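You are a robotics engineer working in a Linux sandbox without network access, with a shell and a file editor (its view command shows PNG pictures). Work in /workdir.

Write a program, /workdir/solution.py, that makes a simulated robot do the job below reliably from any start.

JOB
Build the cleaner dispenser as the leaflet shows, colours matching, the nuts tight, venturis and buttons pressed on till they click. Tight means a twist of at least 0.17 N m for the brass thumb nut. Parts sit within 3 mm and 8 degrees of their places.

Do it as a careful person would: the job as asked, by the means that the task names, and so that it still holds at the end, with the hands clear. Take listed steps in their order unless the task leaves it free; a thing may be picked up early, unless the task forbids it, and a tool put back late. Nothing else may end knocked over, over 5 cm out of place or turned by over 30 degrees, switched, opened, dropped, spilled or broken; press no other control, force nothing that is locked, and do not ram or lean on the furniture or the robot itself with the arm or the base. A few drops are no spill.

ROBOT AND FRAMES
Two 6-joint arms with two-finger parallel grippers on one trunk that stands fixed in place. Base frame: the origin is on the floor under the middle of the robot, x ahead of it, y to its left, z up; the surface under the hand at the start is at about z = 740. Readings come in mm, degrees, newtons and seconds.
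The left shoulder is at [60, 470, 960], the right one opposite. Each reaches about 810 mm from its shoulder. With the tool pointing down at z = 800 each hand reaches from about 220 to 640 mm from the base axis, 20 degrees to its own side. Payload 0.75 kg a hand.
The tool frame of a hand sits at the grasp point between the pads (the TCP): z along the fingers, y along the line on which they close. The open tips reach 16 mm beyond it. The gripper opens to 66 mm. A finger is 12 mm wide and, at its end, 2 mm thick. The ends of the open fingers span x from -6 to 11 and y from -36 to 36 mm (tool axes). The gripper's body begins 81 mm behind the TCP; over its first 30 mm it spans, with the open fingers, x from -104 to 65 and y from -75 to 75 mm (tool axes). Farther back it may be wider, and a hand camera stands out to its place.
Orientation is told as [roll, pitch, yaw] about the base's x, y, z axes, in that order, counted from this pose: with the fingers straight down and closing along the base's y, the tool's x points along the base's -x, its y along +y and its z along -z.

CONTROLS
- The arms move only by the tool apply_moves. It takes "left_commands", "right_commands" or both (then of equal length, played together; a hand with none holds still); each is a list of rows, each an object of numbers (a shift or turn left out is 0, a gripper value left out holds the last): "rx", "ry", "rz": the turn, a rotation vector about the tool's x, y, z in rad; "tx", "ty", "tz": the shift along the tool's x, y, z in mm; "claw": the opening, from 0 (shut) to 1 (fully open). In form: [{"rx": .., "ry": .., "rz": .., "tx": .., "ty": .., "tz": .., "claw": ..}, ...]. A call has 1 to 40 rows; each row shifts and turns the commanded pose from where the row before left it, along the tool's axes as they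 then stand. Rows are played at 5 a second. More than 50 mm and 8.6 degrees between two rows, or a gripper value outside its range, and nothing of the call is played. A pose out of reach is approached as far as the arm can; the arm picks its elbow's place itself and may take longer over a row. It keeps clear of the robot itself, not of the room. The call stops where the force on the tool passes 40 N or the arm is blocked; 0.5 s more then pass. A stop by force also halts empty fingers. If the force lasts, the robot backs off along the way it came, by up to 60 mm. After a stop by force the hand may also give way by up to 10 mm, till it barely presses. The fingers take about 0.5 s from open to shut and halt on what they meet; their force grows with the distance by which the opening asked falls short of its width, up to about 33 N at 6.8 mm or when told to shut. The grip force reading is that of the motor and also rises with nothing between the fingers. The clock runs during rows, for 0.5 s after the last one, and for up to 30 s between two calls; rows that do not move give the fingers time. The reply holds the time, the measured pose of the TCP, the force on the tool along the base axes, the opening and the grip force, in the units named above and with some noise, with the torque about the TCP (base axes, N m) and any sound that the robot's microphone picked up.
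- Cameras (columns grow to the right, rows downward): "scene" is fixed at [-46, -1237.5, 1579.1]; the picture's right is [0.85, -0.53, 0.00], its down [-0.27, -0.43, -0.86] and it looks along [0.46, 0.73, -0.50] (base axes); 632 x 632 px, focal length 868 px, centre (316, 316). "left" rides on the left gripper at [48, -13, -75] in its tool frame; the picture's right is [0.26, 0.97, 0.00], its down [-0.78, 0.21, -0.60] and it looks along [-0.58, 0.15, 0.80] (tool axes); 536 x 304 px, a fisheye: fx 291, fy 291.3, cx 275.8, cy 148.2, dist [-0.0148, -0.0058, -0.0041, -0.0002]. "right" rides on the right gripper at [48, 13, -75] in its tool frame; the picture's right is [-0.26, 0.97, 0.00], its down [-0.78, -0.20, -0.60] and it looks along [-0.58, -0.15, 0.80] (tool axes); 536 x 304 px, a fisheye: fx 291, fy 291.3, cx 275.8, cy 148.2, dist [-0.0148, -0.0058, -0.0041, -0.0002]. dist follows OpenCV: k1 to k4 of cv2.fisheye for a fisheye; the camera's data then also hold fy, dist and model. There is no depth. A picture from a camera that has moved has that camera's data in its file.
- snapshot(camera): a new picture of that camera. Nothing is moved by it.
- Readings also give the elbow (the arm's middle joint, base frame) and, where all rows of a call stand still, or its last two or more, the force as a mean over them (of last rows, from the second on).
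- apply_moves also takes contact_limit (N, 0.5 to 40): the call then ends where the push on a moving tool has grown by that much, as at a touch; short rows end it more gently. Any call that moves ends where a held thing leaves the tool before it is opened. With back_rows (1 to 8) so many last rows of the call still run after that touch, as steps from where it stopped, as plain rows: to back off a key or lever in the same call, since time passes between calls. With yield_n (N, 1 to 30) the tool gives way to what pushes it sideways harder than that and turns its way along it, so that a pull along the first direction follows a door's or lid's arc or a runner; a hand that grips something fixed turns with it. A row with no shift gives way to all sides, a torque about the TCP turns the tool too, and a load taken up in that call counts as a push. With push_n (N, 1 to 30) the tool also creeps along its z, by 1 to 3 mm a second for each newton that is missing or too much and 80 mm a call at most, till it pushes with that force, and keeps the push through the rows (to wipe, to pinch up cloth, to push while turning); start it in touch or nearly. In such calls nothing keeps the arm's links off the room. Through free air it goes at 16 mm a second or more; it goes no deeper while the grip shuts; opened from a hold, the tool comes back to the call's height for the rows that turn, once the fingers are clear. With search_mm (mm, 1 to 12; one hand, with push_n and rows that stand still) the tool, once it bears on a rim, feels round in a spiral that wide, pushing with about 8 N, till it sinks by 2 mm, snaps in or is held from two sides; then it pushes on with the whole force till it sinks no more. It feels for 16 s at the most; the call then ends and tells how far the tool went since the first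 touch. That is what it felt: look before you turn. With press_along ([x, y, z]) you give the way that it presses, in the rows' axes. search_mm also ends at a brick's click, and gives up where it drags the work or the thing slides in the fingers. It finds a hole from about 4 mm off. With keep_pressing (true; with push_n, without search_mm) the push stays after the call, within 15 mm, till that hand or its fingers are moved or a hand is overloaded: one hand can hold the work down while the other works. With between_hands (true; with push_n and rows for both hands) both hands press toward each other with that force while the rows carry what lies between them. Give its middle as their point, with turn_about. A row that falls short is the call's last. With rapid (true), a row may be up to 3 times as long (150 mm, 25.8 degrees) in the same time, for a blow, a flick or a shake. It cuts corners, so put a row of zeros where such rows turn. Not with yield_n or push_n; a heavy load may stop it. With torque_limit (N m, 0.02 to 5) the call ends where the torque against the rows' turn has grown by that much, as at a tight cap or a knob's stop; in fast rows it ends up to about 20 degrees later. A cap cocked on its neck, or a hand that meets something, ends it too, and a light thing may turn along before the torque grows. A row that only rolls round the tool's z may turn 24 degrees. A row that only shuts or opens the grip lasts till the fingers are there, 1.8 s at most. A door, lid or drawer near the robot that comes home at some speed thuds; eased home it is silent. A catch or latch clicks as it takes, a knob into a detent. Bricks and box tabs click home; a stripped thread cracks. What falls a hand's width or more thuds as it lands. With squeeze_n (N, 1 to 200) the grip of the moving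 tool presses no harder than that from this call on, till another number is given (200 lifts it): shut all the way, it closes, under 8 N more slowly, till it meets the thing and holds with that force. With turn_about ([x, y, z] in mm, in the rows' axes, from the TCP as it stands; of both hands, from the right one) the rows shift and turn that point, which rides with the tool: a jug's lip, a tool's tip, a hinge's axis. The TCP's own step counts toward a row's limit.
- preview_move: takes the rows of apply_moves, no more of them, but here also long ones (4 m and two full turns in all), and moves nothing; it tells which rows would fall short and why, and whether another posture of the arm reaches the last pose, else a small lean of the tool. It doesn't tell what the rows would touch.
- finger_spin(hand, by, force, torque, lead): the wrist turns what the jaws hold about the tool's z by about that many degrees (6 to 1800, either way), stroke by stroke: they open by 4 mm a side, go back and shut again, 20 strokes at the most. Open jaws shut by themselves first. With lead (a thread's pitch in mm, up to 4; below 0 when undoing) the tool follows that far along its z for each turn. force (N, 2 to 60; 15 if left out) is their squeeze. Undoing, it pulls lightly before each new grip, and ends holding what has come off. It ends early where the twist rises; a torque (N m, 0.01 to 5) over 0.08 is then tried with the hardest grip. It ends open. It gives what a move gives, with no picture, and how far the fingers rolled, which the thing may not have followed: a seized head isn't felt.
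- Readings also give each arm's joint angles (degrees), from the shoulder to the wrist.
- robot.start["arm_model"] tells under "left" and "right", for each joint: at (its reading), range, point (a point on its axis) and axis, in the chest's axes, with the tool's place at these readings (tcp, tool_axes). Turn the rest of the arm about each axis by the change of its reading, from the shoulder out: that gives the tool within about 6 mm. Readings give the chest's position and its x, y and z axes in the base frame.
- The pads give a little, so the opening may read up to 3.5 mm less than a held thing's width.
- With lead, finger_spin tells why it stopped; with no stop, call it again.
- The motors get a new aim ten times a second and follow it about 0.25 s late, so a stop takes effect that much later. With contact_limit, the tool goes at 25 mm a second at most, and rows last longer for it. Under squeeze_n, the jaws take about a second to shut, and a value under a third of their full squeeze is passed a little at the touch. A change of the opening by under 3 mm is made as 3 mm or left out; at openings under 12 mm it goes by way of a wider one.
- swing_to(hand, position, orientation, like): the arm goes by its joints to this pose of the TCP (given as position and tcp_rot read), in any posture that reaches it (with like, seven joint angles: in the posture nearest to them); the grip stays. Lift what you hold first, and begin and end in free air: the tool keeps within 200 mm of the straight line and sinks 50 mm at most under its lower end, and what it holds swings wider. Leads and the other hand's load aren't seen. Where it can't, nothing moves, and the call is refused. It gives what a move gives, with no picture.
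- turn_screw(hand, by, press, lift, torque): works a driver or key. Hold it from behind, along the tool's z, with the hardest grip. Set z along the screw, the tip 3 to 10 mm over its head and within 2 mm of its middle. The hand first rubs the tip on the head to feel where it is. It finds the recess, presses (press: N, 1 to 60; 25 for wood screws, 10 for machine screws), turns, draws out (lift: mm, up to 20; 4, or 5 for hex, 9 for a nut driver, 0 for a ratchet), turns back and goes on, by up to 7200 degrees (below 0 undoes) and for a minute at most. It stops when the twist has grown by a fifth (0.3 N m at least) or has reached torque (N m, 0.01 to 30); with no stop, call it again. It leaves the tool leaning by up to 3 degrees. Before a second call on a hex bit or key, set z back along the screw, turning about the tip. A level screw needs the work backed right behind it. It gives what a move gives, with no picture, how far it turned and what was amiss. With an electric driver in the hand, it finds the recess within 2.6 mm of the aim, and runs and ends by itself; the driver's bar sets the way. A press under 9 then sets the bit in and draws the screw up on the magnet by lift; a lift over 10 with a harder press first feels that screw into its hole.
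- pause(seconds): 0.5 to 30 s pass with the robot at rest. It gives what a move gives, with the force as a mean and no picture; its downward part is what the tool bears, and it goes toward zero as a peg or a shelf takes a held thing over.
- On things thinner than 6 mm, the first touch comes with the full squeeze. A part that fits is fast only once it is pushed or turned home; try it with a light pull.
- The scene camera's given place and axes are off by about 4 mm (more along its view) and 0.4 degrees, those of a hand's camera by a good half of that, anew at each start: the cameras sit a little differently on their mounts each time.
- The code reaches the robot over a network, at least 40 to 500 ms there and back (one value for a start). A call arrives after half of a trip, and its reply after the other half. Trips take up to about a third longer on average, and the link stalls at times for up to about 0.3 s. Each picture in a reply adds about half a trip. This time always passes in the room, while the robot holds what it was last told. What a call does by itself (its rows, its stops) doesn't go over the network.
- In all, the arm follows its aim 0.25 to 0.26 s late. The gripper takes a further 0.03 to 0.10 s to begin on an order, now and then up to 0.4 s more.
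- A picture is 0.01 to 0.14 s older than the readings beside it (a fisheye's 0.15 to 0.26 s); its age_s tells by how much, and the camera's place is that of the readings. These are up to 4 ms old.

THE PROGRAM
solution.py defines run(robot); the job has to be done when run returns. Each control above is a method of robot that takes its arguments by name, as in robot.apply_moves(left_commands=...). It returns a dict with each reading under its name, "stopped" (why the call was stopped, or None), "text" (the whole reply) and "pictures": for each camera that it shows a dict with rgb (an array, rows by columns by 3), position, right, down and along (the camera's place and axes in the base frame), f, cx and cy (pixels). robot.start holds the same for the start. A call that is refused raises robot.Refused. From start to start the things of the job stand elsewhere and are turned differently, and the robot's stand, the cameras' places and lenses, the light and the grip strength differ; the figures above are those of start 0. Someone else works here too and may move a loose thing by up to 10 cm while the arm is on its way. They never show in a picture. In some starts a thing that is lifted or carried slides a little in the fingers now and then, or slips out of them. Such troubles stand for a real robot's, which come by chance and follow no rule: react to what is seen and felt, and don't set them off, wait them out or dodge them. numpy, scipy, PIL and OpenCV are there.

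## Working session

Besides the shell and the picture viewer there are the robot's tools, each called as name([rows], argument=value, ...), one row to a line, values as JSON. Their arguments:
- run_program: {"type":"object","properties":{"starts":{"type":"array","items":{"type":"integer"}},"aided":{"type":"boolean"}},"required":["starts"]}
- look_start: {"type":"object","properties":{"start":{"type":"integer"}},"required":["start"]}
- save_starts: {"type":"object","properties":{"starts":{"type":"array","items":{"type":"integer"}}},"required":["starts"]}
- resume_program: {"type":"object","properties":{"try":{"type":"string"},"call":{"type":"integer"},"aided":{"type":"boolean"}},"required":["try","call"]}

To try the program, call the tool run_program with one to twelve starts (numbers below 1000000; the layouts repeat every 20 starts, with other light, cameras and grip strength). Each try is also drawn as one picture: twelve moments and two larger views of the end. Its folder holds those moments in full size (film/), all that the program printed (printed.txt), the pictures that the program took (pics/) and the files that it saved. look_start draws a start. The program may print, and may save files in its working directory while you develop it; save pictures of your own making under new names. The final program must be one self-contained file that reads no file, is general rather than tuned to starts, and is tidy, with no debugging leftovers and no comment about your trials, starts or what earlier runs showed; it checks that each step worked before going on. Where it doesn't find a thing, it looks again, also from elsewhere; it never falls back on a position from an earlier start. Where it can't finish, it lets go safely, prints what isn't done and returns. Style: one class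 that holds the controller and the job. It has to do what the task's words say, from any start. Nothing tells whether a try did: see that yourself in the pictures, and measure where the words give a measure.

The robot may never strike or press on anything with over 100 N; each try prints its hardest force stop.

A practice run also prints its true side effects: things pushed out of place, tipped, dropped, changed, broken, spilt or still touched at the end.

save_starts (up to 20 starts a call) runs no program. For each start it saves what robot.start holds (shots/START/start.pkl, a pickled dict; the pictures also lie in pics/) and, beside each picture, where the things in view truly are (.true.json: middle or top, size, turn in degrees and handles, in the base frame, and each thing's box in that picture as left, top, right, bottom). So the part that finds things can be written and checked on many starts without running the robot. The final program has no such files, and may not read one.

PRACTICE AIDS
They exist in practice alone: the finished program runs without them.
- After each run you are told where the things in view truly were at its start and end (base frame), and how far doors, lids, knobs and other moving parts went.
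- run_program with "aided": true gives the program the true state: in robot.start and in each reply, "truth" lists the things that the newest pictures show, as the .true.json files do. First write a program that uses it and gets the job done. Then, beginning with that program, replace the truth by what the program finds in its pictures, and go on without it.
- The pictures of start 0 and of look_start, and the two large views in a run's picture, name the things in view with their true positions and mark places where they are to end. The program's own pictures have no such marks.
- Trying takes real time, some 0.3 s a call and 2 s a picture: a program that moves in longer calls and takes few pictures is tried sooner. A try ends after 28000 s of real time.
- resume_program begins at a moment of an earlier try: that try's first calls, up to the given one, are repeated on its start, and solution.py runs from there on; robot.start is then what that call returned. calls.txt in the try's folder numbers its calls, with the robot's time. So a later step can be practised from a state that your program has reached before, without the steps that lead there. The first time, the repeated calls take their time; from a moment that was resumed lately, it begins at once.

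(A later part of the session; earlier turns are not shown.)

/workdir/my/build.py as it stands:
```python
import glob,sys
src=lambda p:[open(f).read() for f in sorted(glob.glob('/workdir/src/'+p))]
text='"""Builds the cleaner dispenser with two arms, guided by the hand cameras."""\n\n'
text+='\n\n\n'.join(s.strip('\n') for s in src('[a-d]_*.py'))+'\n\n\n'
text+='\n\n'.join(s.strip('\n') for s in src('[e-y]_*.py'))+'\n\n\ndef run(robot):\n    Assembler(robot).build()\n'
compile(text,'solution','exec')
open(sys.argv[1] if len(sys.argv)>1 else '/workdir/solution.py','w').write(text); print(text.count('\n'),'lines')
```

```bash
cd /workdir; python3 my/build.py; python3 my/lint.py solution.py; sed -n 1,420p solution.py
```

```text
2095 lines
unused top []
dups []
unused methods []
unused fields []
unused in for_fitting {'arm'}
unused in on_valve {'arm'}
undefined []
lines 2096 >120 0 >130 0 max 120
"""Builds the cleaner dispenser with two arms, guided by the hand cameras."""

from contextlib import suppress
from functools import lru_cache
from itertools import combinations, islice, product
from types import SimpleNamespace

import cv2
import numpy as np
from scipy.spatial import cKDTree
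from scipy.spatial.transform import Rotation

TABLE = 740.0
TABLE_LOW, TABLE_HIGH = np.array([[190, -650], [770, 450]])
UP = np.array([0.0, 0.0, 1.0])
FINGERS_DOWN = np.diag([-1.0, 1.0, -1.0])
PICTURE_NOISE = [0.12, 0.12, 0.12, 0.06, 0.06, 0.06]


def require(condition, complaint):
    if not condition:
        raise RuntimeError(complaint)


def insist(stopped):
    """Takes it for a setback if a move was stopped."""
    require(not stopped, stopped)


def is_among(thing, things):
    return any(thing is other for other in things)


# ---------------------------------------------------------------- poses

def turn(vector):
    return cv2.Rodrigues(np.asarray(vector, float))[0]


def turn_vector(rotation):
    return Rotation.from_matrix(rotation).as_rotvec()


def about_z(degrees):
    return turn(UP * np.radians(degrees))


def pose(rotation, position):
    result = np.eye(4)
    result[:3, :3], result[:3, 3] = rotation, position
    return result


def shift(x, y, z):
    return pose(np.eye(3), [x, y, z])


def standing(x, y, yaw, z=TABLE):
    return pose(about_z(yaw), [x, y, z])


def inverse(frame):
    return pose(frame[:3, :3].T, -frame[:3, :3].T @ frame[:3, 3])


def carry(frame, points):
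    return np.asarray(points, float) @ frame[:3, :3].T + frame[:3, 3]


def twist_pose(twist):
    """The pose of a small shift (mm) and turn (rad)."""
    return pose(turn(twist[3:]), twist[:3])


def pose_twist(frame):
    return np.r_[frame[:3, 3], turn_vector(frame[:3, :3])]


def adjoint(frame):
    """Takes a twist from a frame's own axes and origin to those of its parent."""
    rotation = frame[:3, :3]
    result = np.kron(np.eye(2), rotation)
    result[:3, 3:] = np.cross(frame[:3, 3], rotation.T).T
    return result


def tool_axes(angles):
    return Rotation.from_euler("xyz", angles, degrees=True).as_matrix() @ FINGERS_DOWN


def unit(vector):
    vector = np.asarray(vector, float)
    return vector / (np.linalg.norm(vector, axis=-1, keepdims=True) + 1e-12)


def heading(vector):
    return float(np.degrees(np.arctan2(vector[1], vector[0])))


def wrap(degrees, period=360.0):
    return (degrees + period / 2) % period - period / 2


def distance_between(start, end, weights):
    """How far two poses are apart, their shifts (mm) and turns (rad) weighted."""
    return float(np.linalg.norm(pose_twist(inverse(start) @ end) * weights))


def angle_between(a, b):
    return float(np.degrees(np.arccos(np.clip(unit(a) @ unit(b), -1, 1))))


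def is_upright(frame):
    return frame[2, 2] > 0.9


def variances(spread):
    """The covariance of a twist whose parts are unsure by so many mm and degrees."""
    return np.diag(np.r_[spread[:3], np.radians(spread[3:])] ** 2)


def on_table(points):
    return ((points[..., :2] > TABLE_LOW) & (points[..., :2] < TABLE_HIGH)).all(-1)


# ---------------------------------------------------------------- the parts, in mm, standing on z = 0

COLOURS = {
    "table": (112, 134, 148), "steel": (142, 134, 120), "wall": (95, 90, 85), "stud": (190, 185, 175),
    "grey": (66, 64, 62), "hole": (20, 20, 20), "black": (50, 47, 45), "white": (200, 192, 180),
    "brass": (160, 112, 35), "red": (172, 48, 38), "blue": (48, 82, 150), "green": (52, 120, 60),
    "yellow": (205, 155, 30), "purple": (105, 48, 135), "orange": (200, 85, 28), "wire": (150, 148, 142),
    "port": (95, 88, 80), "knurl": (70, 58, 30), "bore": (62, 48, 20)}
HUES = {"red": -29, "orange": 0, "yellow": 21, "green": 112, "blue": -175, "purple": -111}
COLOURS.update({"dark " + name: np.multiply(COLOURS[name], 0.35) for name in HUES})
# Each channel's place along the chassis, its colour and that of its metering tip.
CHANNELS = [(-68.0, "red", "yellow"), (0.0, "blue", "purple"), (68.0, "green", "orange")]
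STUDS = (-110.0, 110.0)
VALVE_ROW, LABEL_ROW, VENTURI_ROW = 47.0, -69.9, -8.9
PLATE_TOP, VALVE_TOP = 9.0, 41.0


def block(colour, x, y, z, drawn=True):
    return np.mean([x, y, z], 1), np.ptp([x, y, z], axis=1) / 2, (0, 0, 0), colour, drawn


def rod(colour, radius, span, at=(0, 0), axis=2, drawn=True):
    return (np.insert(np.array(at, float), axis, np.mean(span)), np.insert([radius * 1.0] * 2, axis, np.ptp(span) / 2),
            np.arange(3) != axis, colour, drawn)


def spot(colour, radius, z, at=(0, 0), layer=1):
    return rod(colour, radius, (z, z + 0.02 * layer), at)


def paint_of(colour):
    """The group of colours that a picture tells apart."""
    hue = colour.split()[-1]
    return "yellow" if hue in ("brass", "knurl", "bore") else hue if hue in HUES else "plain"


def skin_of(centre, half, across, gap):
    """Points on the surface of a piece, about a gap apart."""
    lines = [np.linspace(-1, 1, int(2 * size / gap) + 2) for size in half]
    if not across.any():
        points = np.array(list(product(*lines)))
        return centre + half * points[np.abs(points).max(1) == 1]
    axis = int(np.argmin(across))
    ring = np.linspace(0, 2 * np.pi, max(12, int(6 * half[axis - 1] / gap)), endpoint=False)
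    levels = [(1, level) for level in lines[axis]] + [(0.5, -1), (0.5, 1)]
    circle = np.c_[np.cos(ring), np.sin(ring)]
    return centre + half * np.vstack([np.insert(size * circle, axis, level, 1) for size, level in levels])


def make_solid(pieces):
    """A shape made of blocks and rods, with what is needed to draw it and to keep clear of it."""
    centre, half, across, names, drawn = (np.array(column) for column in zip(*pieces))
    low, high = (centre - half).min(0), (centre + half).max(0)
    across = across.astype(bool)
    shapes = list(zip(centre, half, across))
    skins = [skin_of(*shape, 8 if shape[1][:2].min() > 50 else 4) for shape in shapes if shape[1].min() > 0.2]
    return SimpleNamespace(
        centre=centre, half=half, across=across, round=across.any(1), radius=(half * across).max(1),
        colour=np.array([COLOURS[name] for name in names], float), drawn=drawn, glints="wire" in names,
        low=low, high=high, middle=(low + high) / 2, extent=np.linalg.norm(high - low) / 2, skin=np.vstack(skins),
        hulls=[(paint_of(name), skin_of(*shape, 45)) for name, shape in zip(names, shapes)])


def chassis_pieces():
    pieces = [block("steel", (-135, 135), (-83, 87), (6, PLATE_TOP), False),
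              block("wall", (-135, 135), (84.5, 87), (PLATE_TOP, 30), False),
              rod("grey", 7.9, (-135.5, 110), (VALVE_ROW, 19), 0), rod("brass", 11, (-151, -135.5), (VALVE_ROW, 19), 0)]
    for x, colour, _ in CHANNELS:
        at = (x, VALVE_ROW)
        pieces += [rod("grey", 19, (PLATE_TOP, VALVE_TOP), at), spot(colour, 18.5, VALVE_TOP, at),
                   spot("grey", 14.6, VALVE_TOP, at, 2), spot("hole", 12.5, VALVE_TOP, at, 3),
                   block(colour, (x - 28.65, x + 28.65), (LABEL_ROW - 9, LABEL_ROW + 9), (PLATE_TOP, PLATE_TOP + 0.05))]
        for (y, gap), side in product(((11.2, 7.6), (-28.7, 6.7)), (-1, 1)):
            pieces.append(block("black", (x + side * gap, x + side * (gap + 3)), (y - 3.25, y + 3.25), (PLATE_TOP, 24)))
    for x in STUDS:
        at = (x, VALVE_ROW)
        pieces += [rod("grey", 8.7, (PLATE_TOP, VALVE_TOP), at), rod("stud", 2.95, (VALVE_TOP, 60), at)]
    return pieces


@lru_cache(maxsize=None)
def solid_of(kind, colour, state="loose"):
    """The model of a part; some look different when seated or tumbled."""
    pieces = {
        "chassis": chassis_pieces(),
        "venturi": [block(colour, (-9.9, 9.9), (-15.8, 15.8), (0.7, 20)),
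                    rod(colour, 8.45, (20, 32)), spot("port", 4.3, 32),
                    rod(colour, 6.95, (15.8, 33.5), (0, 10.5), 1), rod(colour, 5.8, (-47, -15.8), (0, 10.5), 1)],
        "tip": [rod(colour, 3.9, (0, 12)), rod(colour, 7.5, (12.2, 22)), rod(colour, 3.9, (22, 31))],
        "piston": [rod(colour, 12, (0.5, 18.5)), rod(colour, 4.8, (18.5, 59.3))],
        "seated piston": [spot(colour, 11.5, 21.1), rod(colour, 4.8, (21.1, 59.3))],
        "cover": [block(colour, (-125.8, 125.8), (-25.9, 25.9), (0, 14.5)),
                  *(spot("hole", 5.5, 14.5, (x, 0)) for x, _, _ in CHANNELS),
                  *(spot("hole", 3.45, 14.5, (x, 0)) for x in STUDS)],
        "nut": [rod("knurl", 6.5, (0, 4), drawn=False), rod("knurl", 11.9, (4, 13.6), drawn=False),
                spot(colour, 12, 13.6), spot("bore", 3.5, 13.6, layer=2)],
        "tumbled nut": [rod(colour, 6.3, (0, 4)), rod(colour, 11.7, (4, 13.6)),
                        spot("bore", 3.3, -0.02), spot("bore", 3.3, 13.6)],
        "spring": [rod(colour, 8.2, (0, 21.5))],
        "button": [rod(colour, 15, (0.5, 8)), rod(colour, 15.35, (8, 16.6)), spot("dark " + colour, 5, 0.48)],
        "rack": [block(colour, (-60, 60), (-18, 18), (0, 15))]}
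    return make_solid(pieces.get(f"{state} {kind}", pieces[kind]))


def lying(degrees, height):
    return pose(turn([0, np.radians(degrees), 0]), height * UP)


def make_things(first_slot):
    """All that the job needs, not yet found. A thing's slot is its place among the estimated unknowns."""
    valves = [colour for _, colour, _ in CHANNELS]
    stock = {"chassis": ["steel"], "rack": ["black"], "cover": ["black"], "venturi": ["white"] * 3, "piston": valves,
             "tip": [tip for _, _, tip in CHANNELS], "nut": ["brass"] * 2, "spring": ["wire"] * 3, "button": valves}
    parts = [(kind, colour) for kind, colours in stock.items() for colour in colours]
    return [SimpleNamespace(kind=kind, colour=colour, solid=solid_of(kind, colour), slot=first_slot + 6 * number,
                            holder=None, frame=None, last=None, seated=False, fitted=False)
            for number, (kind, colour) in enumerate(parts)]


ROUND_KINDS = ("tip", "piston", "nut", "spring", "button")
TUMBLED = {
    "venturi": [lying(90, 10), lying(-90, 10)], "tip": [lying(90, 7.5)], "piston": [lying(90, 12), lying(100, 15.1)],
    "spring": [lying(90, 8.2)], "button": [lying(90, 15.3), lying(180, 17.5)], "nut": [lying(90, 12), lying(180, 14)]}


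def table_spread(thing, frame):
    """How unsure the pose of a thing is that has just been found, or let go, on the table."""
    if is_upright(frame):
        return [3, 3, 1.5 if thing.kind == "tip" else 0.15, 0.1, 0.1, 0.1 if thing.kind in ROUND_KINDS else 5]
    return [3, 3, 0.5, 1, 1, 8]


# A finger's outline in the tool's frame, counted from its pad.
FINGER_CONTOUR = [(16.92, 19.7, -25), (8.64, 0.37, 17.6), (-1.35, 0, 16.55), (-21.53, 5.54, -40)]
KNUCKLE = [(20, -39), (26, -42), (29.5, -48), (29, -54), (21, -60), (19, -80), (0, -80)]
FINGER_HULLS = [FINGER_CONTOUR + [(-25, 7, -60), (19.6, 26, -40), (19.6, 5, -39), (10, 12, -70)],
                [(x, y, z) for y in (5, 25) for x, z in KNUCKLE]]

# How high each part sits on the chassis, and how high it is when it first meets what takes it.
SEATS = {"venturi": (8, 23.5), "tip": (29, 40), "piston": (20, 41), "cover": (31.3, 70), "nut": (46, 63),
         "spring": (46.3, 79.5), "button": (68, 79.5)}
ENTRY_SHIFTS = {"venturi": (0, -1.1), "nut": (0.6, -0.2)}
TRIAL_SHIFTS = [(0, 0), (0, 0), (0, -1.2), (0, 1.2), (1.3, 0), (-1.3, 0)]
PRESSING_FORCES = (10, 17, 23, 28, 32, 42)
LEFT_HAND_KINDS = ("venturi", "tip", "rack", "piston")
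# Where both arms reach the chassis from above.
BUILD_PLACE = standing(286, -12, -90)
DRAGGING_FORCES = (2.0, 3.5, 5.0, 7.0, 9.0)
HOOKING_REACH, RAKING_FORCE = 668.0, 5.0
THREAD_LENGTH = 7.4
NUT_WIDTH, POST_WIDTH = 24.0, 17.4
LONG_STROKE, SLOW_STROKE = 162.0, 27.0
# Twists, in N m.
SNUG, TIGHT, WRIST_FRICTION = 0.17, (0.26, 0.2), 0.11
# The leaflet: each step's part, its colour and its place along the chassis.
STEPS = [*(("venturi", "white", x) for x, _, _ in CHANNELS),
         *(("tip", colour, x) for x, _, colour in CHANNELS),
         *(("piston", colour, x) for x, colour, _ in CHANNELS),
         ("cover", "black", 0.0),
         *(("nut", "brass", x) for x in STUDS),
         *(("spring", "wire", x) for x, _, _ in CHANNELS),
         *(("button", colour, x) for x, colour, _ in CHANNELS)]


# ---------------------------------------------------------------- cameras

def make_view(picture):
    """A hand camera's picture with its fisheye lens, ready for measuring."""
    rgb = np.asarray(picture["rgb"], np.float32)
    axes = np.array([picture["right"], picture["down"], picture["along"]], float).T
    return SimpleNamespace(
        rgb=cv2.GaussianBlur(rgb, (0, 0), 0.6), size=np.array(rgb.shape[1::-1]), dist=picture["dist"],
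        focal=np.array([picture["f"], picture["fy"]], float),
        centre=np.array([picture["cx"], picture["cy"]], float) - 0.5,
        read=pose(Rotation.from_matrix(axes).as_matrix(), picture["position"]),
        hidden=np.zeros(rgb.shape[:2], bool), balance=np.zeros(3))


def distort(view, angle):
    return angle * (1 + sum(k * angle ** (2 * i + 2) for i, k in enumerate(view.dist)))


def project(view, points):
    points = np.asarray(points, float)
    radius = np.hypot(points[..., 0], points[..., 1]) + 1e-9
    angle = np.minimum(np.arctan2(radius, points[..., 2]), 1.5)
    return points[..., :2] * (distort(view, angle) / radius)[..., None] * view.focal + view.centre


def sight_lines(view, pixels):
    flat = (np.asarray(pixels, float) - view.centre) / view.focal
    radius = np.hypot(flat[..., 0], flat[..., 1]) + 1e-9
    angles = np.linspace(0, 1.5, 600)
    angle = np.interp(radius, distort(view, angles), angles)
    return np.concatenate([flat * (np.sin(angle) / radius)[..., None], np.cos(angle)[..., None]], -1)


def is_shown(view, pixels, border=3):
    inside = np.all((pixels >= border) & (pixels <= view.size - 1 - border), -1)
    at = np.clip(np.round(pixels).astype(int), 0, view.size - 1)
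    return inside & ~view.hidden[at[..., 1], at[..., 0]]


def colours_at(image, pixels):
    grid = pixels.reshape(len(pixels), -1, 2).astype(np.float32)
    found = cv2.remap(image, grid, None, cv2.INTER_LINEAR, borderMode=cv2.BORDER_REPLICATE)
    return found.reshape(pixels.shape[:-1] + (3,))


def tone(rgb):
    """Log brightness and two log colour contrasts, which shade hardly changes."""
    rgb = np.maximum(rgb, 0)
    level = rgb.mean(-1, keepdims=True)
    red, green, blue = np.moveaxis(np.log(rgb + 0.15 * level + 6), -1, 0)
    return np.stack([np.log(level[..., 0] + 8), (red - blue) * 0.707, (2 * green - red - blue) * 0.408], -1)


# ---------------------------------------------------------------- solids

def cast(solid, origin, lines):
    """Where lines from one point first meet a solid: distance, piece and normal."""
    offset = (origin - solid.centre)[None]
    reciprocal = 1 / np.where(np.abs(lines) < 1e-9, 1e-9, lines)[:, None]
    middle, spread = -offset * reciprocal, solid.half[None] * np.abs(reciprocal)
    enter, leave = middle - spread, middle + spread
    enter = np.where(solid.across[None], -np.inf, enter)
    leave = np.where(solid.across[None], np.inf, leave)
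    face = enter.argmax(2)
    near, far = enter.max(2), leave.min(2)
    a = lines ** 2 @ solid.across.T + 1e-12
    b = lines @ (offset[0] * solid.across).T
    c = (offset[0] ** 2 * solid.across).sum(1) - solid.radius ** 2
    root = np.sqrt(np.maximum(b * b - a * c, 0))
    on_barrel = solid.round & ((-b - root) / a > near)
    near = np.where(on_barrel, (-b - root) / a, near)
    far = np.where(solid.round, np.minimum(far, (-b + root) / a), far)
    near = np.where((near < far) & (near > 0), near, np.inf)
    piece = near.argmin(1)
    each = np.arange(len(lines))
    distance = near[each, piece]
    radial = (origin + np.minimum(distance, 1e5)[:, None] * lines - solid.centre[piece]) * solid.across[piece]
    flat = -np.eye(3)[face[each, piece]] * np.sign(lines)
    barrel = on_barrel[each, piece]
    return distance, piece * 4 + np.where(barrel, 3, face[each, piece]), np.where(barrel[:, None], unit(radial), flat)


def outline(solid, origin, step):
    """Points on a solid's edges and contours as seen from a point, an angle of step apart."""
    pieces, spots, tangents = [], [], []
    eye = np.eye(3)
    for index in np.flatnonzero(solid.drawn):
        half, gap = solid.half[index], step * np.linalg.norm(origin - solid.centre[index])
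        toward = origin - solid.centre[index]
        lines = []
        if solid.round[index]:
            axis = int(np.argmin(solid.across[index]))
            first, second, radius = (axis + 1) % 3, (axis + 2) % 3, solid.radius[index]
            angles = np.linspace(0, 2 * np.pi, max(8, int(2 * np.pi * radius / gap)), endpoint=False)[:, None]
            for end in (1, -1) if half[axis] > 0.2 else (1 if toward[axis] > 0 else -1,):
                spots.append(np.cos(angles) * eye[first] + np.sin(angles) * eye[second] + end * eye[axis])
                tangents.append(np.cos(angles) * eye[second] - np.sin(angles) * eye[first])
                pieces.append(np.full(len(angles), index))
            away = np.hypot(toward[first], toward[second])
            if away > radius:
                for side in (1, -1):
                    angle = np.arctan2(toward[second], toward[first]) + side * np.arccos(radius / away)
                    lines.append((np.cos(angle) * eye[first] + np.sin(angle) * eye[second], axis))
        else:
            for axis in range(3):
                first, second = (axis + 1) % 3, (axis + 2) % 3
                for a, b in ((1, 1), (1, -1), (-1, 1), (-1, -1)):
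                    facing = a * toward[first] > half[first] or b * toward[second] > half[second]
                    if facing and (half[2] > 0.2 or axis == 2 or (a if first == 2 else b) > 0):
                        lines.append((a * eye[first] + b * eye[second], axis))
        for base, axis in lines:
            count = int(2 * half[axis] / gap + 0.5)
            along = (np.arange(count)[:, None] + 0.5) / max(count, 1) * 2 - 1
            spots.append(base + along * eye[axis])
            tangents.append(np.tile(eye[axis], (count, 1)))
            pieces.append(np.full(count, index))
    return np.concatenate(pieces), np.concatenate(spots), np.concatenate(tangents)


def render(view, bodies, pixels, up):
    """What the pixels should show, given solids and their poses in the camera's frame."""
    lines = sight_lines(view, pixels)
    depth = np.full(len(lines), np.inf)
    label = np.full(len(lines), -1)
    colour = np.tile(np.array(COLOURS["table"], float), (len(lines), 1))
    for number, (solid, frame) in enumerate(bodies):
        middle = carry(frame, solid.middle)
        near = np.flatnonzero(middle @ middle - np.maximum(lines @ middle, 0) ** 2 < solid.extent ** 2)
        if len(near):
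            distance, face, normal = cast(solid, inverse(frame)[:3, 3], lines[near] @ frame[:3, :3])
            front = distance < depth[near]
```

```bash
cd /workdir; wc -l solution.py; sed -n 420,850p solution.py
```

```text
2095 solution.py
            front = distance < depth[near]
            light = 0.72 + 0.28 * (not solid.glints) * normal[front] @ (up @ frame[:3, :3])
            near = near[front]
            depth[near], label[near] = distance[front], number * 1000 + face[front]
            colour[near] = solid.colour[face[front] // 4] * light[:, None]
    return depth, label, colour


def edge_points(view, bodies, chosen, up, spacing):
    """The visible edge points of the chosen bodies, with the colours due on their two sides."""
    rows = []
    for number in chosen:
        solid, frame = bodies[number]
        piece, place, tangent = outline(solid, inverse(frame)[:3, 3], spacing / view.focal[0])
        point = carry(frame, solid.centre[piece] + place * solid.half[piece])
        rows.append(np.c_[point, tangent @ frame[:3, :3].T, number * 250 + piece])
    rows = np.vstack(rows)
    rows = rows[(rows[:, 2] > 5) & is_shown(view, project(view, rows[:, :3]))]
    point, pixel = rows[:, :3], project(view, rows[:, :3])
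    along = project(view, point + 0.05 * rows[:, 3:6]) - pixel
    normal = unit(along)[:, ::-1] * [1, -1]
    probes = pixel[:, None] + normal[:, None] * np.array([-2.0, -0.2, 0.2, 2.0])[:, None]
    depth, label, colour = render(view, bodies, probes.reshape(-1, 2), up)
    depth, label, colour = depth.reshape(-1, 4), label.reshape(-1, 4), colour.reshape(-1, 4, 3)
    distance = np.linalg.norm(point, axis=1, keepdims=True)
    own = (label[:, 1:3] // 4 == rows[:, 6:7]) & (np.abs(depth[:, 1:3] - distance) < 3 + 0.02 * distance)
    due = tone(colour[:, [0, 3]])
    contrast = np.linalg.norm((due[:, 1] - due[:, 0]) * [1, 2, 2], axis=1)
    clean = np.abs(tone(colour[:, 1:3]) - due).max((1, 2)) < 0.2 + 0.15 * contrast
    keep = own.any(1) & (label[:, 1] != label[:, 2]) & (contrast > 0.2) & clean
    is_open, step = label[:, [0, 3]] < 0, colour[:, 3] - colour[:, 0]
    by_hue = is_open.any(1) & bodies[chosen[0]][0].glints
    step[by_hue] -= step[by_hue].mean(1, keepdims=True)
    return SimpleNamespace(point=point[keep], pixel=pixel[keep], normal=normal[keep], due=due[keep],
                           step=unit(step[keep]), open=is_open[keep], by_hue=by_hue[keep])


def edge_likeness(view, edges, before, after):
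    """How well (0 to 1) the tones found on both sides of each edge point fit those that are due."""
    due, open_side = edges.due[:, None], edges.open[:, None]
    found = np.stack([before, after], 2) - view.balance
    slack = 0.11 + 0.22 * np.linalg.norm(due[..., 1:], axis=-1)
    slack = slack + 0.1 * np.linalg.norm(due[:, :, 0, 1:] - due[:, :, 1, 1:], axis=-1)[..., None]
    hue = np.exp(-0.5 * ((found[..., 1:] - due[..., 1:]) ** 2).sum(-1) / slack ** 2)
    hue = np.where(open_side, 0.3 + 0.7 * hue, hue).prod(-1)
    jump, due_jump = found[:, :, 1] - found[:, :, 0], due[:, :, 1] - due[:, :, 0]
    jump[edges.by_hue, :, 0] = due_jump[edges.by_hue, :, 0] = 0
    bright = np.exp(-0.5 * ((jump[..., 0] - due_jump[..., 0]) / (0.3 + 0.45 * np.abs(due_jump[..., 0]))) ** 2)
    weights = np.array([1.0, 4.0, 4.0])
    share = (jump * due_jump) @ weights / (due_jump ** 2 @ weights)
    return hue * bright * np.clip(share * 3, 0, 1)


def best_shifts(view, edges, reach, count):
    """The shifts of the whole outline in the picture that fit best."""
    stride = 2 if reach < 45 else 3
    line = np.arange(-(int(reach) // stride), int(reach) // stride + 1) * stride
    grid = np.stack(np.meshgrid(line, line), -1).reshape(-1, 2)
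    some = slice(None, None, max(1, len(edges.point) // 140))
    edges = SimpleNamespace(**{name: values[some] for name, values in vars(edges).items()})
    places = edges.pixel[:, None] + grid
    tones = tone(view.rgb).astype(np.float32)
    sides = [colours_at(tones, places + side * edges.normal[:, None]) for side in (-2.5, 2.5)]
    likeness = np.where(is_shown(view, places), edge_likeness(view, edges, *sides), 0.1)
    score = likeness.mean(0) * (1 - 0.25 * (grid ** 2).sum(1) / reach ** 2)
    found = []
    for _ in range(count):
        best = grid[score.argmax()]
        if found and score.max() < 0.7 * found[0][1]:
            break
        found.append((best, score.max()))
        score[np.linalg.norm(grid - best, axis=1) < 7] = -1
    return [best for best, _ in found]


def edge_candidates(view, edges, reach):
    """Along each edge point's normal: where the picture has edges, and how well each fits."""
    offsets = np.arange(-reach - 2, reach + 2.1, 0.5)
    places = edges.pixel[:, None] + edges.normal[:, None] * offsets[:, None]
    aside = edges.normal[:, None, ::-1] * [1, -1]
    profile = sum(colours_at(view.rgb, places + k * aside) for k in (-1, 0, 1)) / 3
    level = (profile * edges.step[:, None]).sum(-1)
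    slope = level[:, 2:] - level[:, :-2]
    left, mid, right = slope[:, 2:-4], slope[:, 3:-3], slope[:, 4:-2]
    peak = (mid > left) & (mid >= right) & (mid > 1.2) & is_shown(view, places[:, 4:-4])
    where = offsets[4:-4] + 0.25 * (left - right) / np.minimum(left + right - 2 * mid, -1e-6) * peak
    tones = tone(profile)
    return where, edge_likeness(view, edges, tones[:, :-8], tones[:, 8:]) * peak


def pixel_jacobian(view, points):
    """How pixels move with a twist of the points in the camera's frame."""
    base = project(view, points)
    by_shift = np.stack([(project(view, points + 0.01 * axis) - base) / 0.01 for axis in np.eye(3)], -1)
    return np.concatenate([by_shift, np.cross(points[:, None], by_shift)], -1)


def settle_outline(view, edges_at, prior, twist):
    """Draws an outline onto the picture's edges, from a first twist."""
    weight_of_prior = np.linalg.inv(prior)
    for reach, widths in ((8, (4, 3, 2.2, 1.6)), (5, (2.2, 1.5, 1.1)), (3, (1.2, 0.9, 0.7, 0.7))):
        edges = edges_at(twist_pose(twist))
        if len(edges.point) < 8:
            return None
        where, likeness = edge_candidates(view, edges, reach)
        slopes = np.einsum("ni,nij->nj", edges.normal, pixel_jacobian(view, edges.point))
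        change = np.zeros(6)
        for width in widths:
            miss = where - (slopes @ change)[:, None]
            share = likeness * np.exp(-0.5 * (miss / width) ** 2)
            total = share.sum(1)
            trust = total / (total + 0.1)
            scale = 1 / (max(width, 0.8) ** 2 * max(1.0, np.sqrt(trust.sum() / 12)))
            miss = (share * miss).sum(1) / (total + 1e-9)
            information = scale * slopes.T @ (slopes * trust[:, None])
            pull = scale * slopes.T @ (trust * miss)
            change = change + np.linalg.solve(information + weight_of_prior, pull - weight_of_prior @ (twist + change))
        twist = pose_twist(twist_pose(change) @ twist_pose(twist))
    return SimpleNamespace(twist=twist, information=information, quality=float(trust.mean()),
                           support=float(trust.sum()), surprise=float(twist @ weight_of_prior @ twist))


def fit_outline(view, edges_at, prior):
    """Finds the twist (camera frame) that lays an outline on the picture; None if it is out of sight."""
    edges = edges_at(np.eye(4))
    if len(edges.point) < 8:
        return None
    slopes = pixel_jacobian(view, edges.point)
    mean = slopes.mean(0)
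    spread = mean @ prior @ mean.T
    reach = min(3 * np.sqrt(np.linalg.eigvalsh(spread)[1]), 75)
    starts = [np.zeros(2)] if reach < 6 else best_shifts(view, edges, reach, 2)
    gain = prior @ mean.T @ np.linalg.inv(spread + np.eye(2))
    results = [settle_outline(view, edges_at, prior, gain @ start) for start in starts]
    results = [result for result in results if result is not None]
    return max(results, key=lambda r: r.quality * r.support ** 0.25 * np.exp(-r.surprise / 200), default=None)


def fit(view, bodies, chosen, up, prior):
    """Fits the chosen bodies as one rigid group, the others hiding what they hide."""
    def edges_at(move):
        moved = [(solid, move @ frame if k in chosen else frame) for k, (solid, frame) in enumerate(bodies)]
        return edge_points(view, moved, chosen, up, 4.0)
    return fit_outline(view, edges_at, prior)


def paints_in(view):
    """For each group of colours, the pixels that show it."""
    tones = tone(view.rgb) - view.balance
    warmth, greenness = tones[..., 1] - 0.02, tones[..., 2] - 0.02
    hue = np.degrees(np.arctan2(greenness, warmth))
    nearest = np.abs(wrap(hue[..., None] - list(HUES.values()))).argmin(-1)
    strength = np.hypot(warmth, greenness)
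    paints = {name: (nearest == k) & (strength > (0.42 if name == "blue" else 0.3)) for k, name in enumerate(HUES)}
    plain = (strength < 0.2) & (warmth > -0.11)
    wire = cv2.morphologyEx(plain.astype(np.uint8), cv2.MORPH_CLOSE, np.ones((5, 5), np.uint8)) > 0
    return dict(paints, brass=paints["yellow"], steel=plain, wire=wire,
                white=plain & (tones[..., 0] > 4.5), black=plain & (tones[..., 0] < 4.62))


def silhouette(view, solid, frame, paint=None):
    """The pixels that a solid covers, or those of its pieces of one paint."""
    mask = np.zeros(view.hidden.shape, np.uint8)
    for own, hull in solid.hulls:
        points = carry(frame, hull)
        points = points[points[:, 2] > 5]
        if paint in (None, own) and len(points):
            cv2.fillConvexPoly(mask, cv2.convexHull(np.round(project(view, points) * 4).astype(np.int32)), 1, shift=2)
    return mask


def grown(mask, pixels):
    return cv2.dilate(mask.astype(np.uint8), np.ones((2 * pixels + 1,) * 2, np.uint8)) > 0


def blobs_in(mask, least):
    """Each patch of a mask, as its own mask and its middle."""
    opened = cv2.morphologyEx(mask.astype(np.uint8), cv2.MORPH_OPEN, np.ones((2, 2), np.uint8))
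    count, labels, stats, middles = cv2.connectedComponentsWithStats(opened)
    return [(labels == k, middles[k]) for k in range(1, count) if stats[k, cv2.CC_STAT_AREA] >= least]


def best_overlap(evidence, mask):
    """The shift that lays a mask on the most evidence, and how much that is."""
    left, top, width, height = cv2.boundingRect(mask)
    if not width:
        return np.zeros(2), 0.0
    slack = max(width, height) // 3 + 2
    window = np.pad(evidence, slack)[top:top + height + 2 * slack, left:left + width + 2 * slack]
    shape = np.float32(mask[top:top + height, left:left + width])
    _, most, _, at = cv2.minMaxLoc(cv2.matchTemplate(window, shape, cv2.TM_CCORR))
    return np.array(at, float) - slack, most


def finger_points(points, side, opening):
    points = np.array(points, float)
    points[..., 1] = side * (points[..., 1] + opening / 2)
    return points


def finger_edges(view, tool, opening):
    """The fingers' own contour, for a pose of the tool in the camera's frame."""
    points, normals = [], []
    for side in (-1, 1):
        corners = carry(tool, finger_points(FINGER_CONTOUR, side, opening))
        for start, end, count in zip(corners, corners[1:], (22, 7, 22)):
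            line = start + np.linspace(0.06, 0.94, count)[:, None] * (end - start)
            along = unit(project(view, line + 0.01 * (end - start)) - project(view, line))
            points.append(line)
            normals.append(along[:, ::-1] * [-side, side])
    points, normals = np.vstack(points), np.vstack(normals)
    count = len(points)
    due = tone(np.array([COLOURS["black"], COLOURS["table"]], float))
    return SimpleNamespace(point=points, pixel=project(view, points), normal=normals, due=np.tile(due, (count, 1, 1)),
                           step=np.full((count, 3), 0.577), open=np.tile([False, True], (count, 1)),
                           by_hue=np.zeros(count, bool))


def finger_mask(view, tool, opening):
    mask = np.zeros(view.hidden.shape, np.uint8)
    for side, hull in product((-1, 1), FINGER_HULLS):
        corners = carry(tool, finger_points(hull, side, opening))
        chords = [corners[:, None] + share * (corners - corners[:, None]) for share in np.linspace(0, 0.5, 4)]
        pixels = project(view, np.reshape(chords, (-1, 3)))
        cv2.fillConvexPoly(mask, cv2.convexHull(np.round(pixels).astype(np.int32)), 1)
    return grown(mask, 2)


# ---------------------------------------------------------------- arms

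# The six readings that belong to a joint; its stiffness (N m per rad), its friction and the least step that it makes.
JOINTS = [0, 1, 3, 4, 5, 6]
STIFFNESS = np.array([43.0, 265.0, 227.0, 10.0, 37.0, 10.4])
FRICTION = np.radians([0.24, 0.8, 0.5, 0.12, 0.15, 0.38])
LEAST_STEP = np.radians([0.04, 0.05, 0.08, 0.1, 0.1, 0.15])
RUN_UP = np.radians([0.4, 0, 0, 0.45, 0, 0.6])
WRIST = 200.0
REACH, ARM_LENGTH, LOWEST_ELBOW = 597.0, 606.0, 79.0
STAND_FRONT, STAND_TOP = 182.0, 900.0
HAND_BOXES = np.array([[(-35, -75, -220), (35, 75, -81)], [(-104, -28, -130), (0, 28, -81)],
                       [(33, -30, -100), (66, 30, -67)]], float)
HAND_CORNERS = np.array([corner for box in HAND_BOXES for corner in product(*box.T)])
HAND_SKIN = np.vstack([skin_of(box.mean(0), np.ptp(box, axis=0) / 2, np.zeros(3, bool), 20) for box in HAND_BOXES])
FULL_OPENING = 66.0
# Distance, tilt, swerve and spin of the hand.
CALIBRATION_VIEWS = [(300, 5, 0, 0), (240, 10, 35, 0), (220, 25, -15, 35), (200, 15, 25, -45), (190, 30, 40, 0)]
# Points to look at, so that the pictures cover the table.
STRAIGHT_AHEAD = (530, 0, TABLE)
TABLE_SIDES = {"left": [(420, 170), (580, 200), (640, 330), (470, 330)],
               "right": [(400, -270), (560, -270), (640, -420), (480, -440)]}
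# An arm's unknowns: the joints' offsets, the shoulder's and the camera's pose, and what changes with the posture.
OFFSETS, STAND, MOUNT, PLAY = (slice(k, k + 6) for k in (0, 6, 12, 18))
ARM_DOUBT = np.r_[np.radians([1.5, 1.5, 2, 2.5, 2.5, 2.5]), [1.0] * 3, [0.002] * 3,
                  [1.5, 1.5, 2.5], [0.005] * 3, [0.5] * 3, [0.002] * 3]


def read_pose(reply, hand):
    return pose(tool_axes(reply[hand + "_tcp_rot"]), reply[hand + "_position"])


def make_arm(start, hand, slot):
    model = start["arm_model"][hand]
    chest = np.array([0.0, 0.0, round(start["chest position"][2])])
    points = np.array(model["point"])[JOINTS] + chest
    tool = pose(Rotation.from_matrix(np.transpose(model["tool_axes"])).as_matrix(), model["tcp"] + chest)
    mount = inverse(read_pose(start, hand)) @ make_view(start["pictures"][hand]).read
    home, side = np.radians(model["at"])[JOINTS], 1 if hand == "left" else -1
    return SimpleNamespace(
        hand=hand, side=side, slot=slot, home=home, home_tool=tool, shoulder=points[1], points=points,
        axes=unit(np.array(model["axis"])[JOINTS]), parked=pose(leaning(-20 * side, 0), [320, 430 * side, 950]),
        offsets=np.zeros(6), stand=np.eye(4), mount=mount, play=np.eye(4), casts=[np.zeros(3)],
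        lag=np.radians([0, 0.5, 0.1, 0, 0, 0]), friction=FRICTION.copy(), margin=0.0,
        angles=home, aim=home, opening=FULL_OPENING, torque=np.zeros(3), held=None, grasp=None)


def links(arm, angles):
    """The tool's pose, and each joint's axis and a point on it."""
    frame, axes, points = np.eye(4), np.empty((6, 3)), np.empty((6, 3))
    for k in range(6):
        axes[k], points[k] = frame[:3, :3] @ arm.axes[k], carry(frame, arm.points[k])
        rotation = turn(arm.axes[k] * (angles[k] - arm.home[k]))
        frame = frame @ pose(rotation, arm.points[k] - rotation @ arm.points[k])
    return frame @ arm.home_tool, axes, points


def solve_angles(arm, tool, angles):
    for _ in range(40):
        frame, axes, points = links(arm, angles)
        miss = np.r_[tool[:3, 3] - frame[:3, 3], 300 * turn_vector(tool[:3, :3] @ frame[:3, :3].T)]
        if np.linalg.norm(miss) < 0.003:
            break
        slopes = np.vstack([np.cross(axes, frame[:3, 3] - points).T, 300 * axes.T])
        step = np.linalg.solve(slopes.T @ slopes + 4 * np.eye(6), slopes.T @ miss)
        angles = angles + step * min(1, 0.3 / np.abs(step).max())
    return angles


def joint_sag(arm, angles, force=(0, 0, 0)):
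    """How far each joint's aim must lead it to bear the arm and to exert a force at the fingers."""
    tool, axes, points = links(arm, angles)
    loads = [(2, 7.85 * UP, (points[1] + 2 * points[2]) / 3), (3, 7.26 * UP, (points[2] + points[4]) / 2),
             (6, 9.32 * UP, points[5] + tool[:3, :3] @ [-8, 0, -25]), (6, force, carry(tool, [3, 0, 12]))]
    torque = sum((np.arange(6) < count) * (axes * np.cross(at - points, load)).sum(1) for count, load, at in loads)
    return torque / 1000 / STIFFNESS


def wrist_of(tool):
    return tool[:3, 3] - WRIST * tool[:3, 2]


def stretch(arm, tool):
    return float(np.linalg.norm(wrist_of(tool) - arm.shoulder))


def within_reach(arm, tool):
    """Whether the shoulder's and the wrist's joints allow a pose, and the hand is clear of the robot's stand."""
    outward, length = wrist_of(tool) - arm.shoulder, stretch(arm, tool)
    if length > REACH - 4 - arm.margin:
        return False
    slope, bend = angle_between(outward, UP), np.degrees(np.arccos(length / ARM_LENGTH))
    lean = np.degrees(np.arctan2(tool[:2, 2] @ unit(outward[:2]), -tool[2, 2]))
    corners = carry(tool, HAND_CORNERS)
    return (slope - bend < LOWEST_ELBOW + np.degrees(arm.offsets[1]) - arm.margin / 5
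            and slope + bend + lean < 168 - arm.margin
            and not ((corners[:, 0] < STAND_FRONT + arm.margin) & (corners[:, 2] < STAND_TOP)).any())


def bearing(arm, point):
    return heading(np.asarray(point)[:2] - arm.shoulder[:2])


def leaning(azimuth, tilt):
    """The tool's axes with the fingers down, leaning by tilt toward azimuth and closing across it."""
    return about_z(azimuth) @ turn([0, -np.radians(tilt), 0]) @ FINGERS_DOWN


def drawn_in(arm, tool):
    """The pose shifted toward the shoulder, if it is out of reach."""
    outward = wrist_of(tool) - arm.shoulder
    return shift(*-unit(outward) * max(0.0, np.linalg.norm(outward) - REACH - 3)) @ tool


def between(start, end, step, degrees):
    """Poses from start to end, the wrist going straight."""
    rotation = turn_vector(end[:3, :3] @ start[:3, :3].T)
    length = max(np.linalg.norm(end[:3, 3] - start[:3, 3]) / step, np.degrees(np.linalg.norm(rotation)) / degrees)
    path = []
    for share in np.linspace(0, 1, int(length) + 2)[1:]:
        axes = turn(rotation * share) @ start[:3, :3]
        path.append(pose(axes, (1 - share) * wrist_of(start) + share * wrist_of(end) + WRIST * axes[:, 2]))
    return path


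def rows_between(start, end):
    step = pose_twist(inverse(start) @ end)
    count = int(max(np.linalg.norm(step[:3]) / 49, np.degrees(np.linalg.norm(step[3:])) / 8.4)) + 1
    twists = [np.r_[turn(-step[3:] * k / count) @ step[:3], step[3:]] / count for k in range(count)]
    return [dict(zip(("tx", "ty", "tz", "rx", "ry", "rz"), twist.tolist())) for twist in twists]


def rows_for(arm, aims, rest):
    """The rows that take an arm through joint aims, and some more that stand still."""
    frames = [links(arm, aim)[0] for aim in [arm.aim] + aims]
    rows = [row for start, end in zip(frames, frames[1:]) for row in rows_between(start, end)]
    return rows + [{"tx": 0.0} for _ in range(rest)]


def sense_of(travel):
    """Which way each joint slides; 0 where it should stay."""
    return np.sign(travel) * np.clip(np.abs(travel) / LEAST_STEP - 1, 0, 1)


def aim_for(arm, angles, sense, force=(0, 0, 0)):
    return angles + joint_sag(arm, angles, force) + arm.lag + arm.friction * sense


def pressing_aim(arm, angles, force):
    """The aim with which the fingers press down with a force, over and above the joints' friction."""
    load = joint_sag(arm, angles, -1.1 * force * UP) - joint_sag(arm, angles)
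    return aim_for(arm, angles, np.clip(load / arm.friction, -1, 1)) + load


def raised(arm, tool, height, at):
    """A pose higher up, leaning out about a point of the tool, so that no joint sticks on the way down."""
    point = carry(tool, at)
    lean = turn(about_z(bearing(arm, point)) @ [0, -np.radians(0.13 * height), 0])
    return pose(lean, point + height * UP - lean @ point) @ tool


def viewpoint(arm, point, distance, tilt=0.0, swerve=0.0, spin=0.0, sight=26.0):
    """A tool pose within reach from which the camera sees a point between the open fingers."""
    line = np.array([-np.sin(np.radians(sight)), 0, np.cos(np.radians(sight))])
    for farther, lean in product((0, 40, 80, 120), np.arange(tilt, 50, 2.5)):
        axes = leaning(bearing(arm, point) + swerve, lean) @ about_z(spin)
        tool = pose(axes, point - axes @ ((distance + farther) * line + arm.mount[:3, 3] * [1, 0, 1]))
        if within_reach(arm, tool):
            break
    return drawn_in(arm, tool)


def upright_angles(arm, tool):
    """A first guess of the joints for a pose, elbow up and wrist unwound."""
    azimuth = bearing(arm, wrist_of(tool))
    return np.radians([-arm.side * azimuth, 20, 65, 0, 80, arm.side * wrap(heading(tool[:3, 1]) - 90 - azimuth)])


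# ---------------------------------------------------------------- grasps

PAD = np.array([3.6, 0.0, 12.0])
ANY_WAY = range(0, 360, 15)
# Where the fingers close on a part: axis, lowest height of the tips, width, azimuths, whether the faces are flat,
# and whether the part can be fitted from that grip.
GRIPS = {
    "chassis": [*(((x, VALVE_ROW), 28.5, POST_WIDTH, ANY_WAY, False, True) for x in STUDS),
                ((0, VALVE_ROW), 28.5, 38, ANY_WAY, False, True)],
    "venturi": [((0, 0), 6, 20, (90, 270), True, True), ((0, 0), 21.5, 17, ANY_WAY, False, False)],
    "tip": [((0, 0), 13.3, 15, ANY_WAY, False, True)], "piston": [((0, 0), 36, 9.6, ANY_WAY, False, True)],
    "cover": [((0, 0), 2.5, 52, (0, 180), True, True)], "nut": [((0, 0), 4, NUT_WIDTH, ANY_WAY, False, True)],
    "spring": [((0, 0), 8, 16.4, ANY_WAY, False, True)], "button": [((0, 0), 6, 30.7, ANY_WAY, False, True)]}
# Where they close across a part that has tumbled: height on its axis, and width.
CROSS_GRIPS = {"venturi": (28.5, 17), "tip": (17, 15), "piston": (10, 24), "nut": (8.8, NUT_WIDTH),
               "spring": (11, 16.4), "button": (9, 30.7)}
MOST_TILT = {"venturi": 12, "nut": 16, "spring": 24, "button": 24}
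# Where the fingertips press on a part: height, opening and azimuths.
PRESS_POINTS = {"venturi": (20, 21.5, (0, 180)), "button": (17.5, 10, ANY_WAY)}
FINGERTIP, FINGER_HEEL = np.array([[3.6, 0.0, 17.2], [8.6, 0.0, 17.6]])


def overhang(axes):
    """How far the fingertips reach below the pads' middle."""
    return -((FINGER_CONTOUR[1:3] - PAD) @ axes[2]).min()
```

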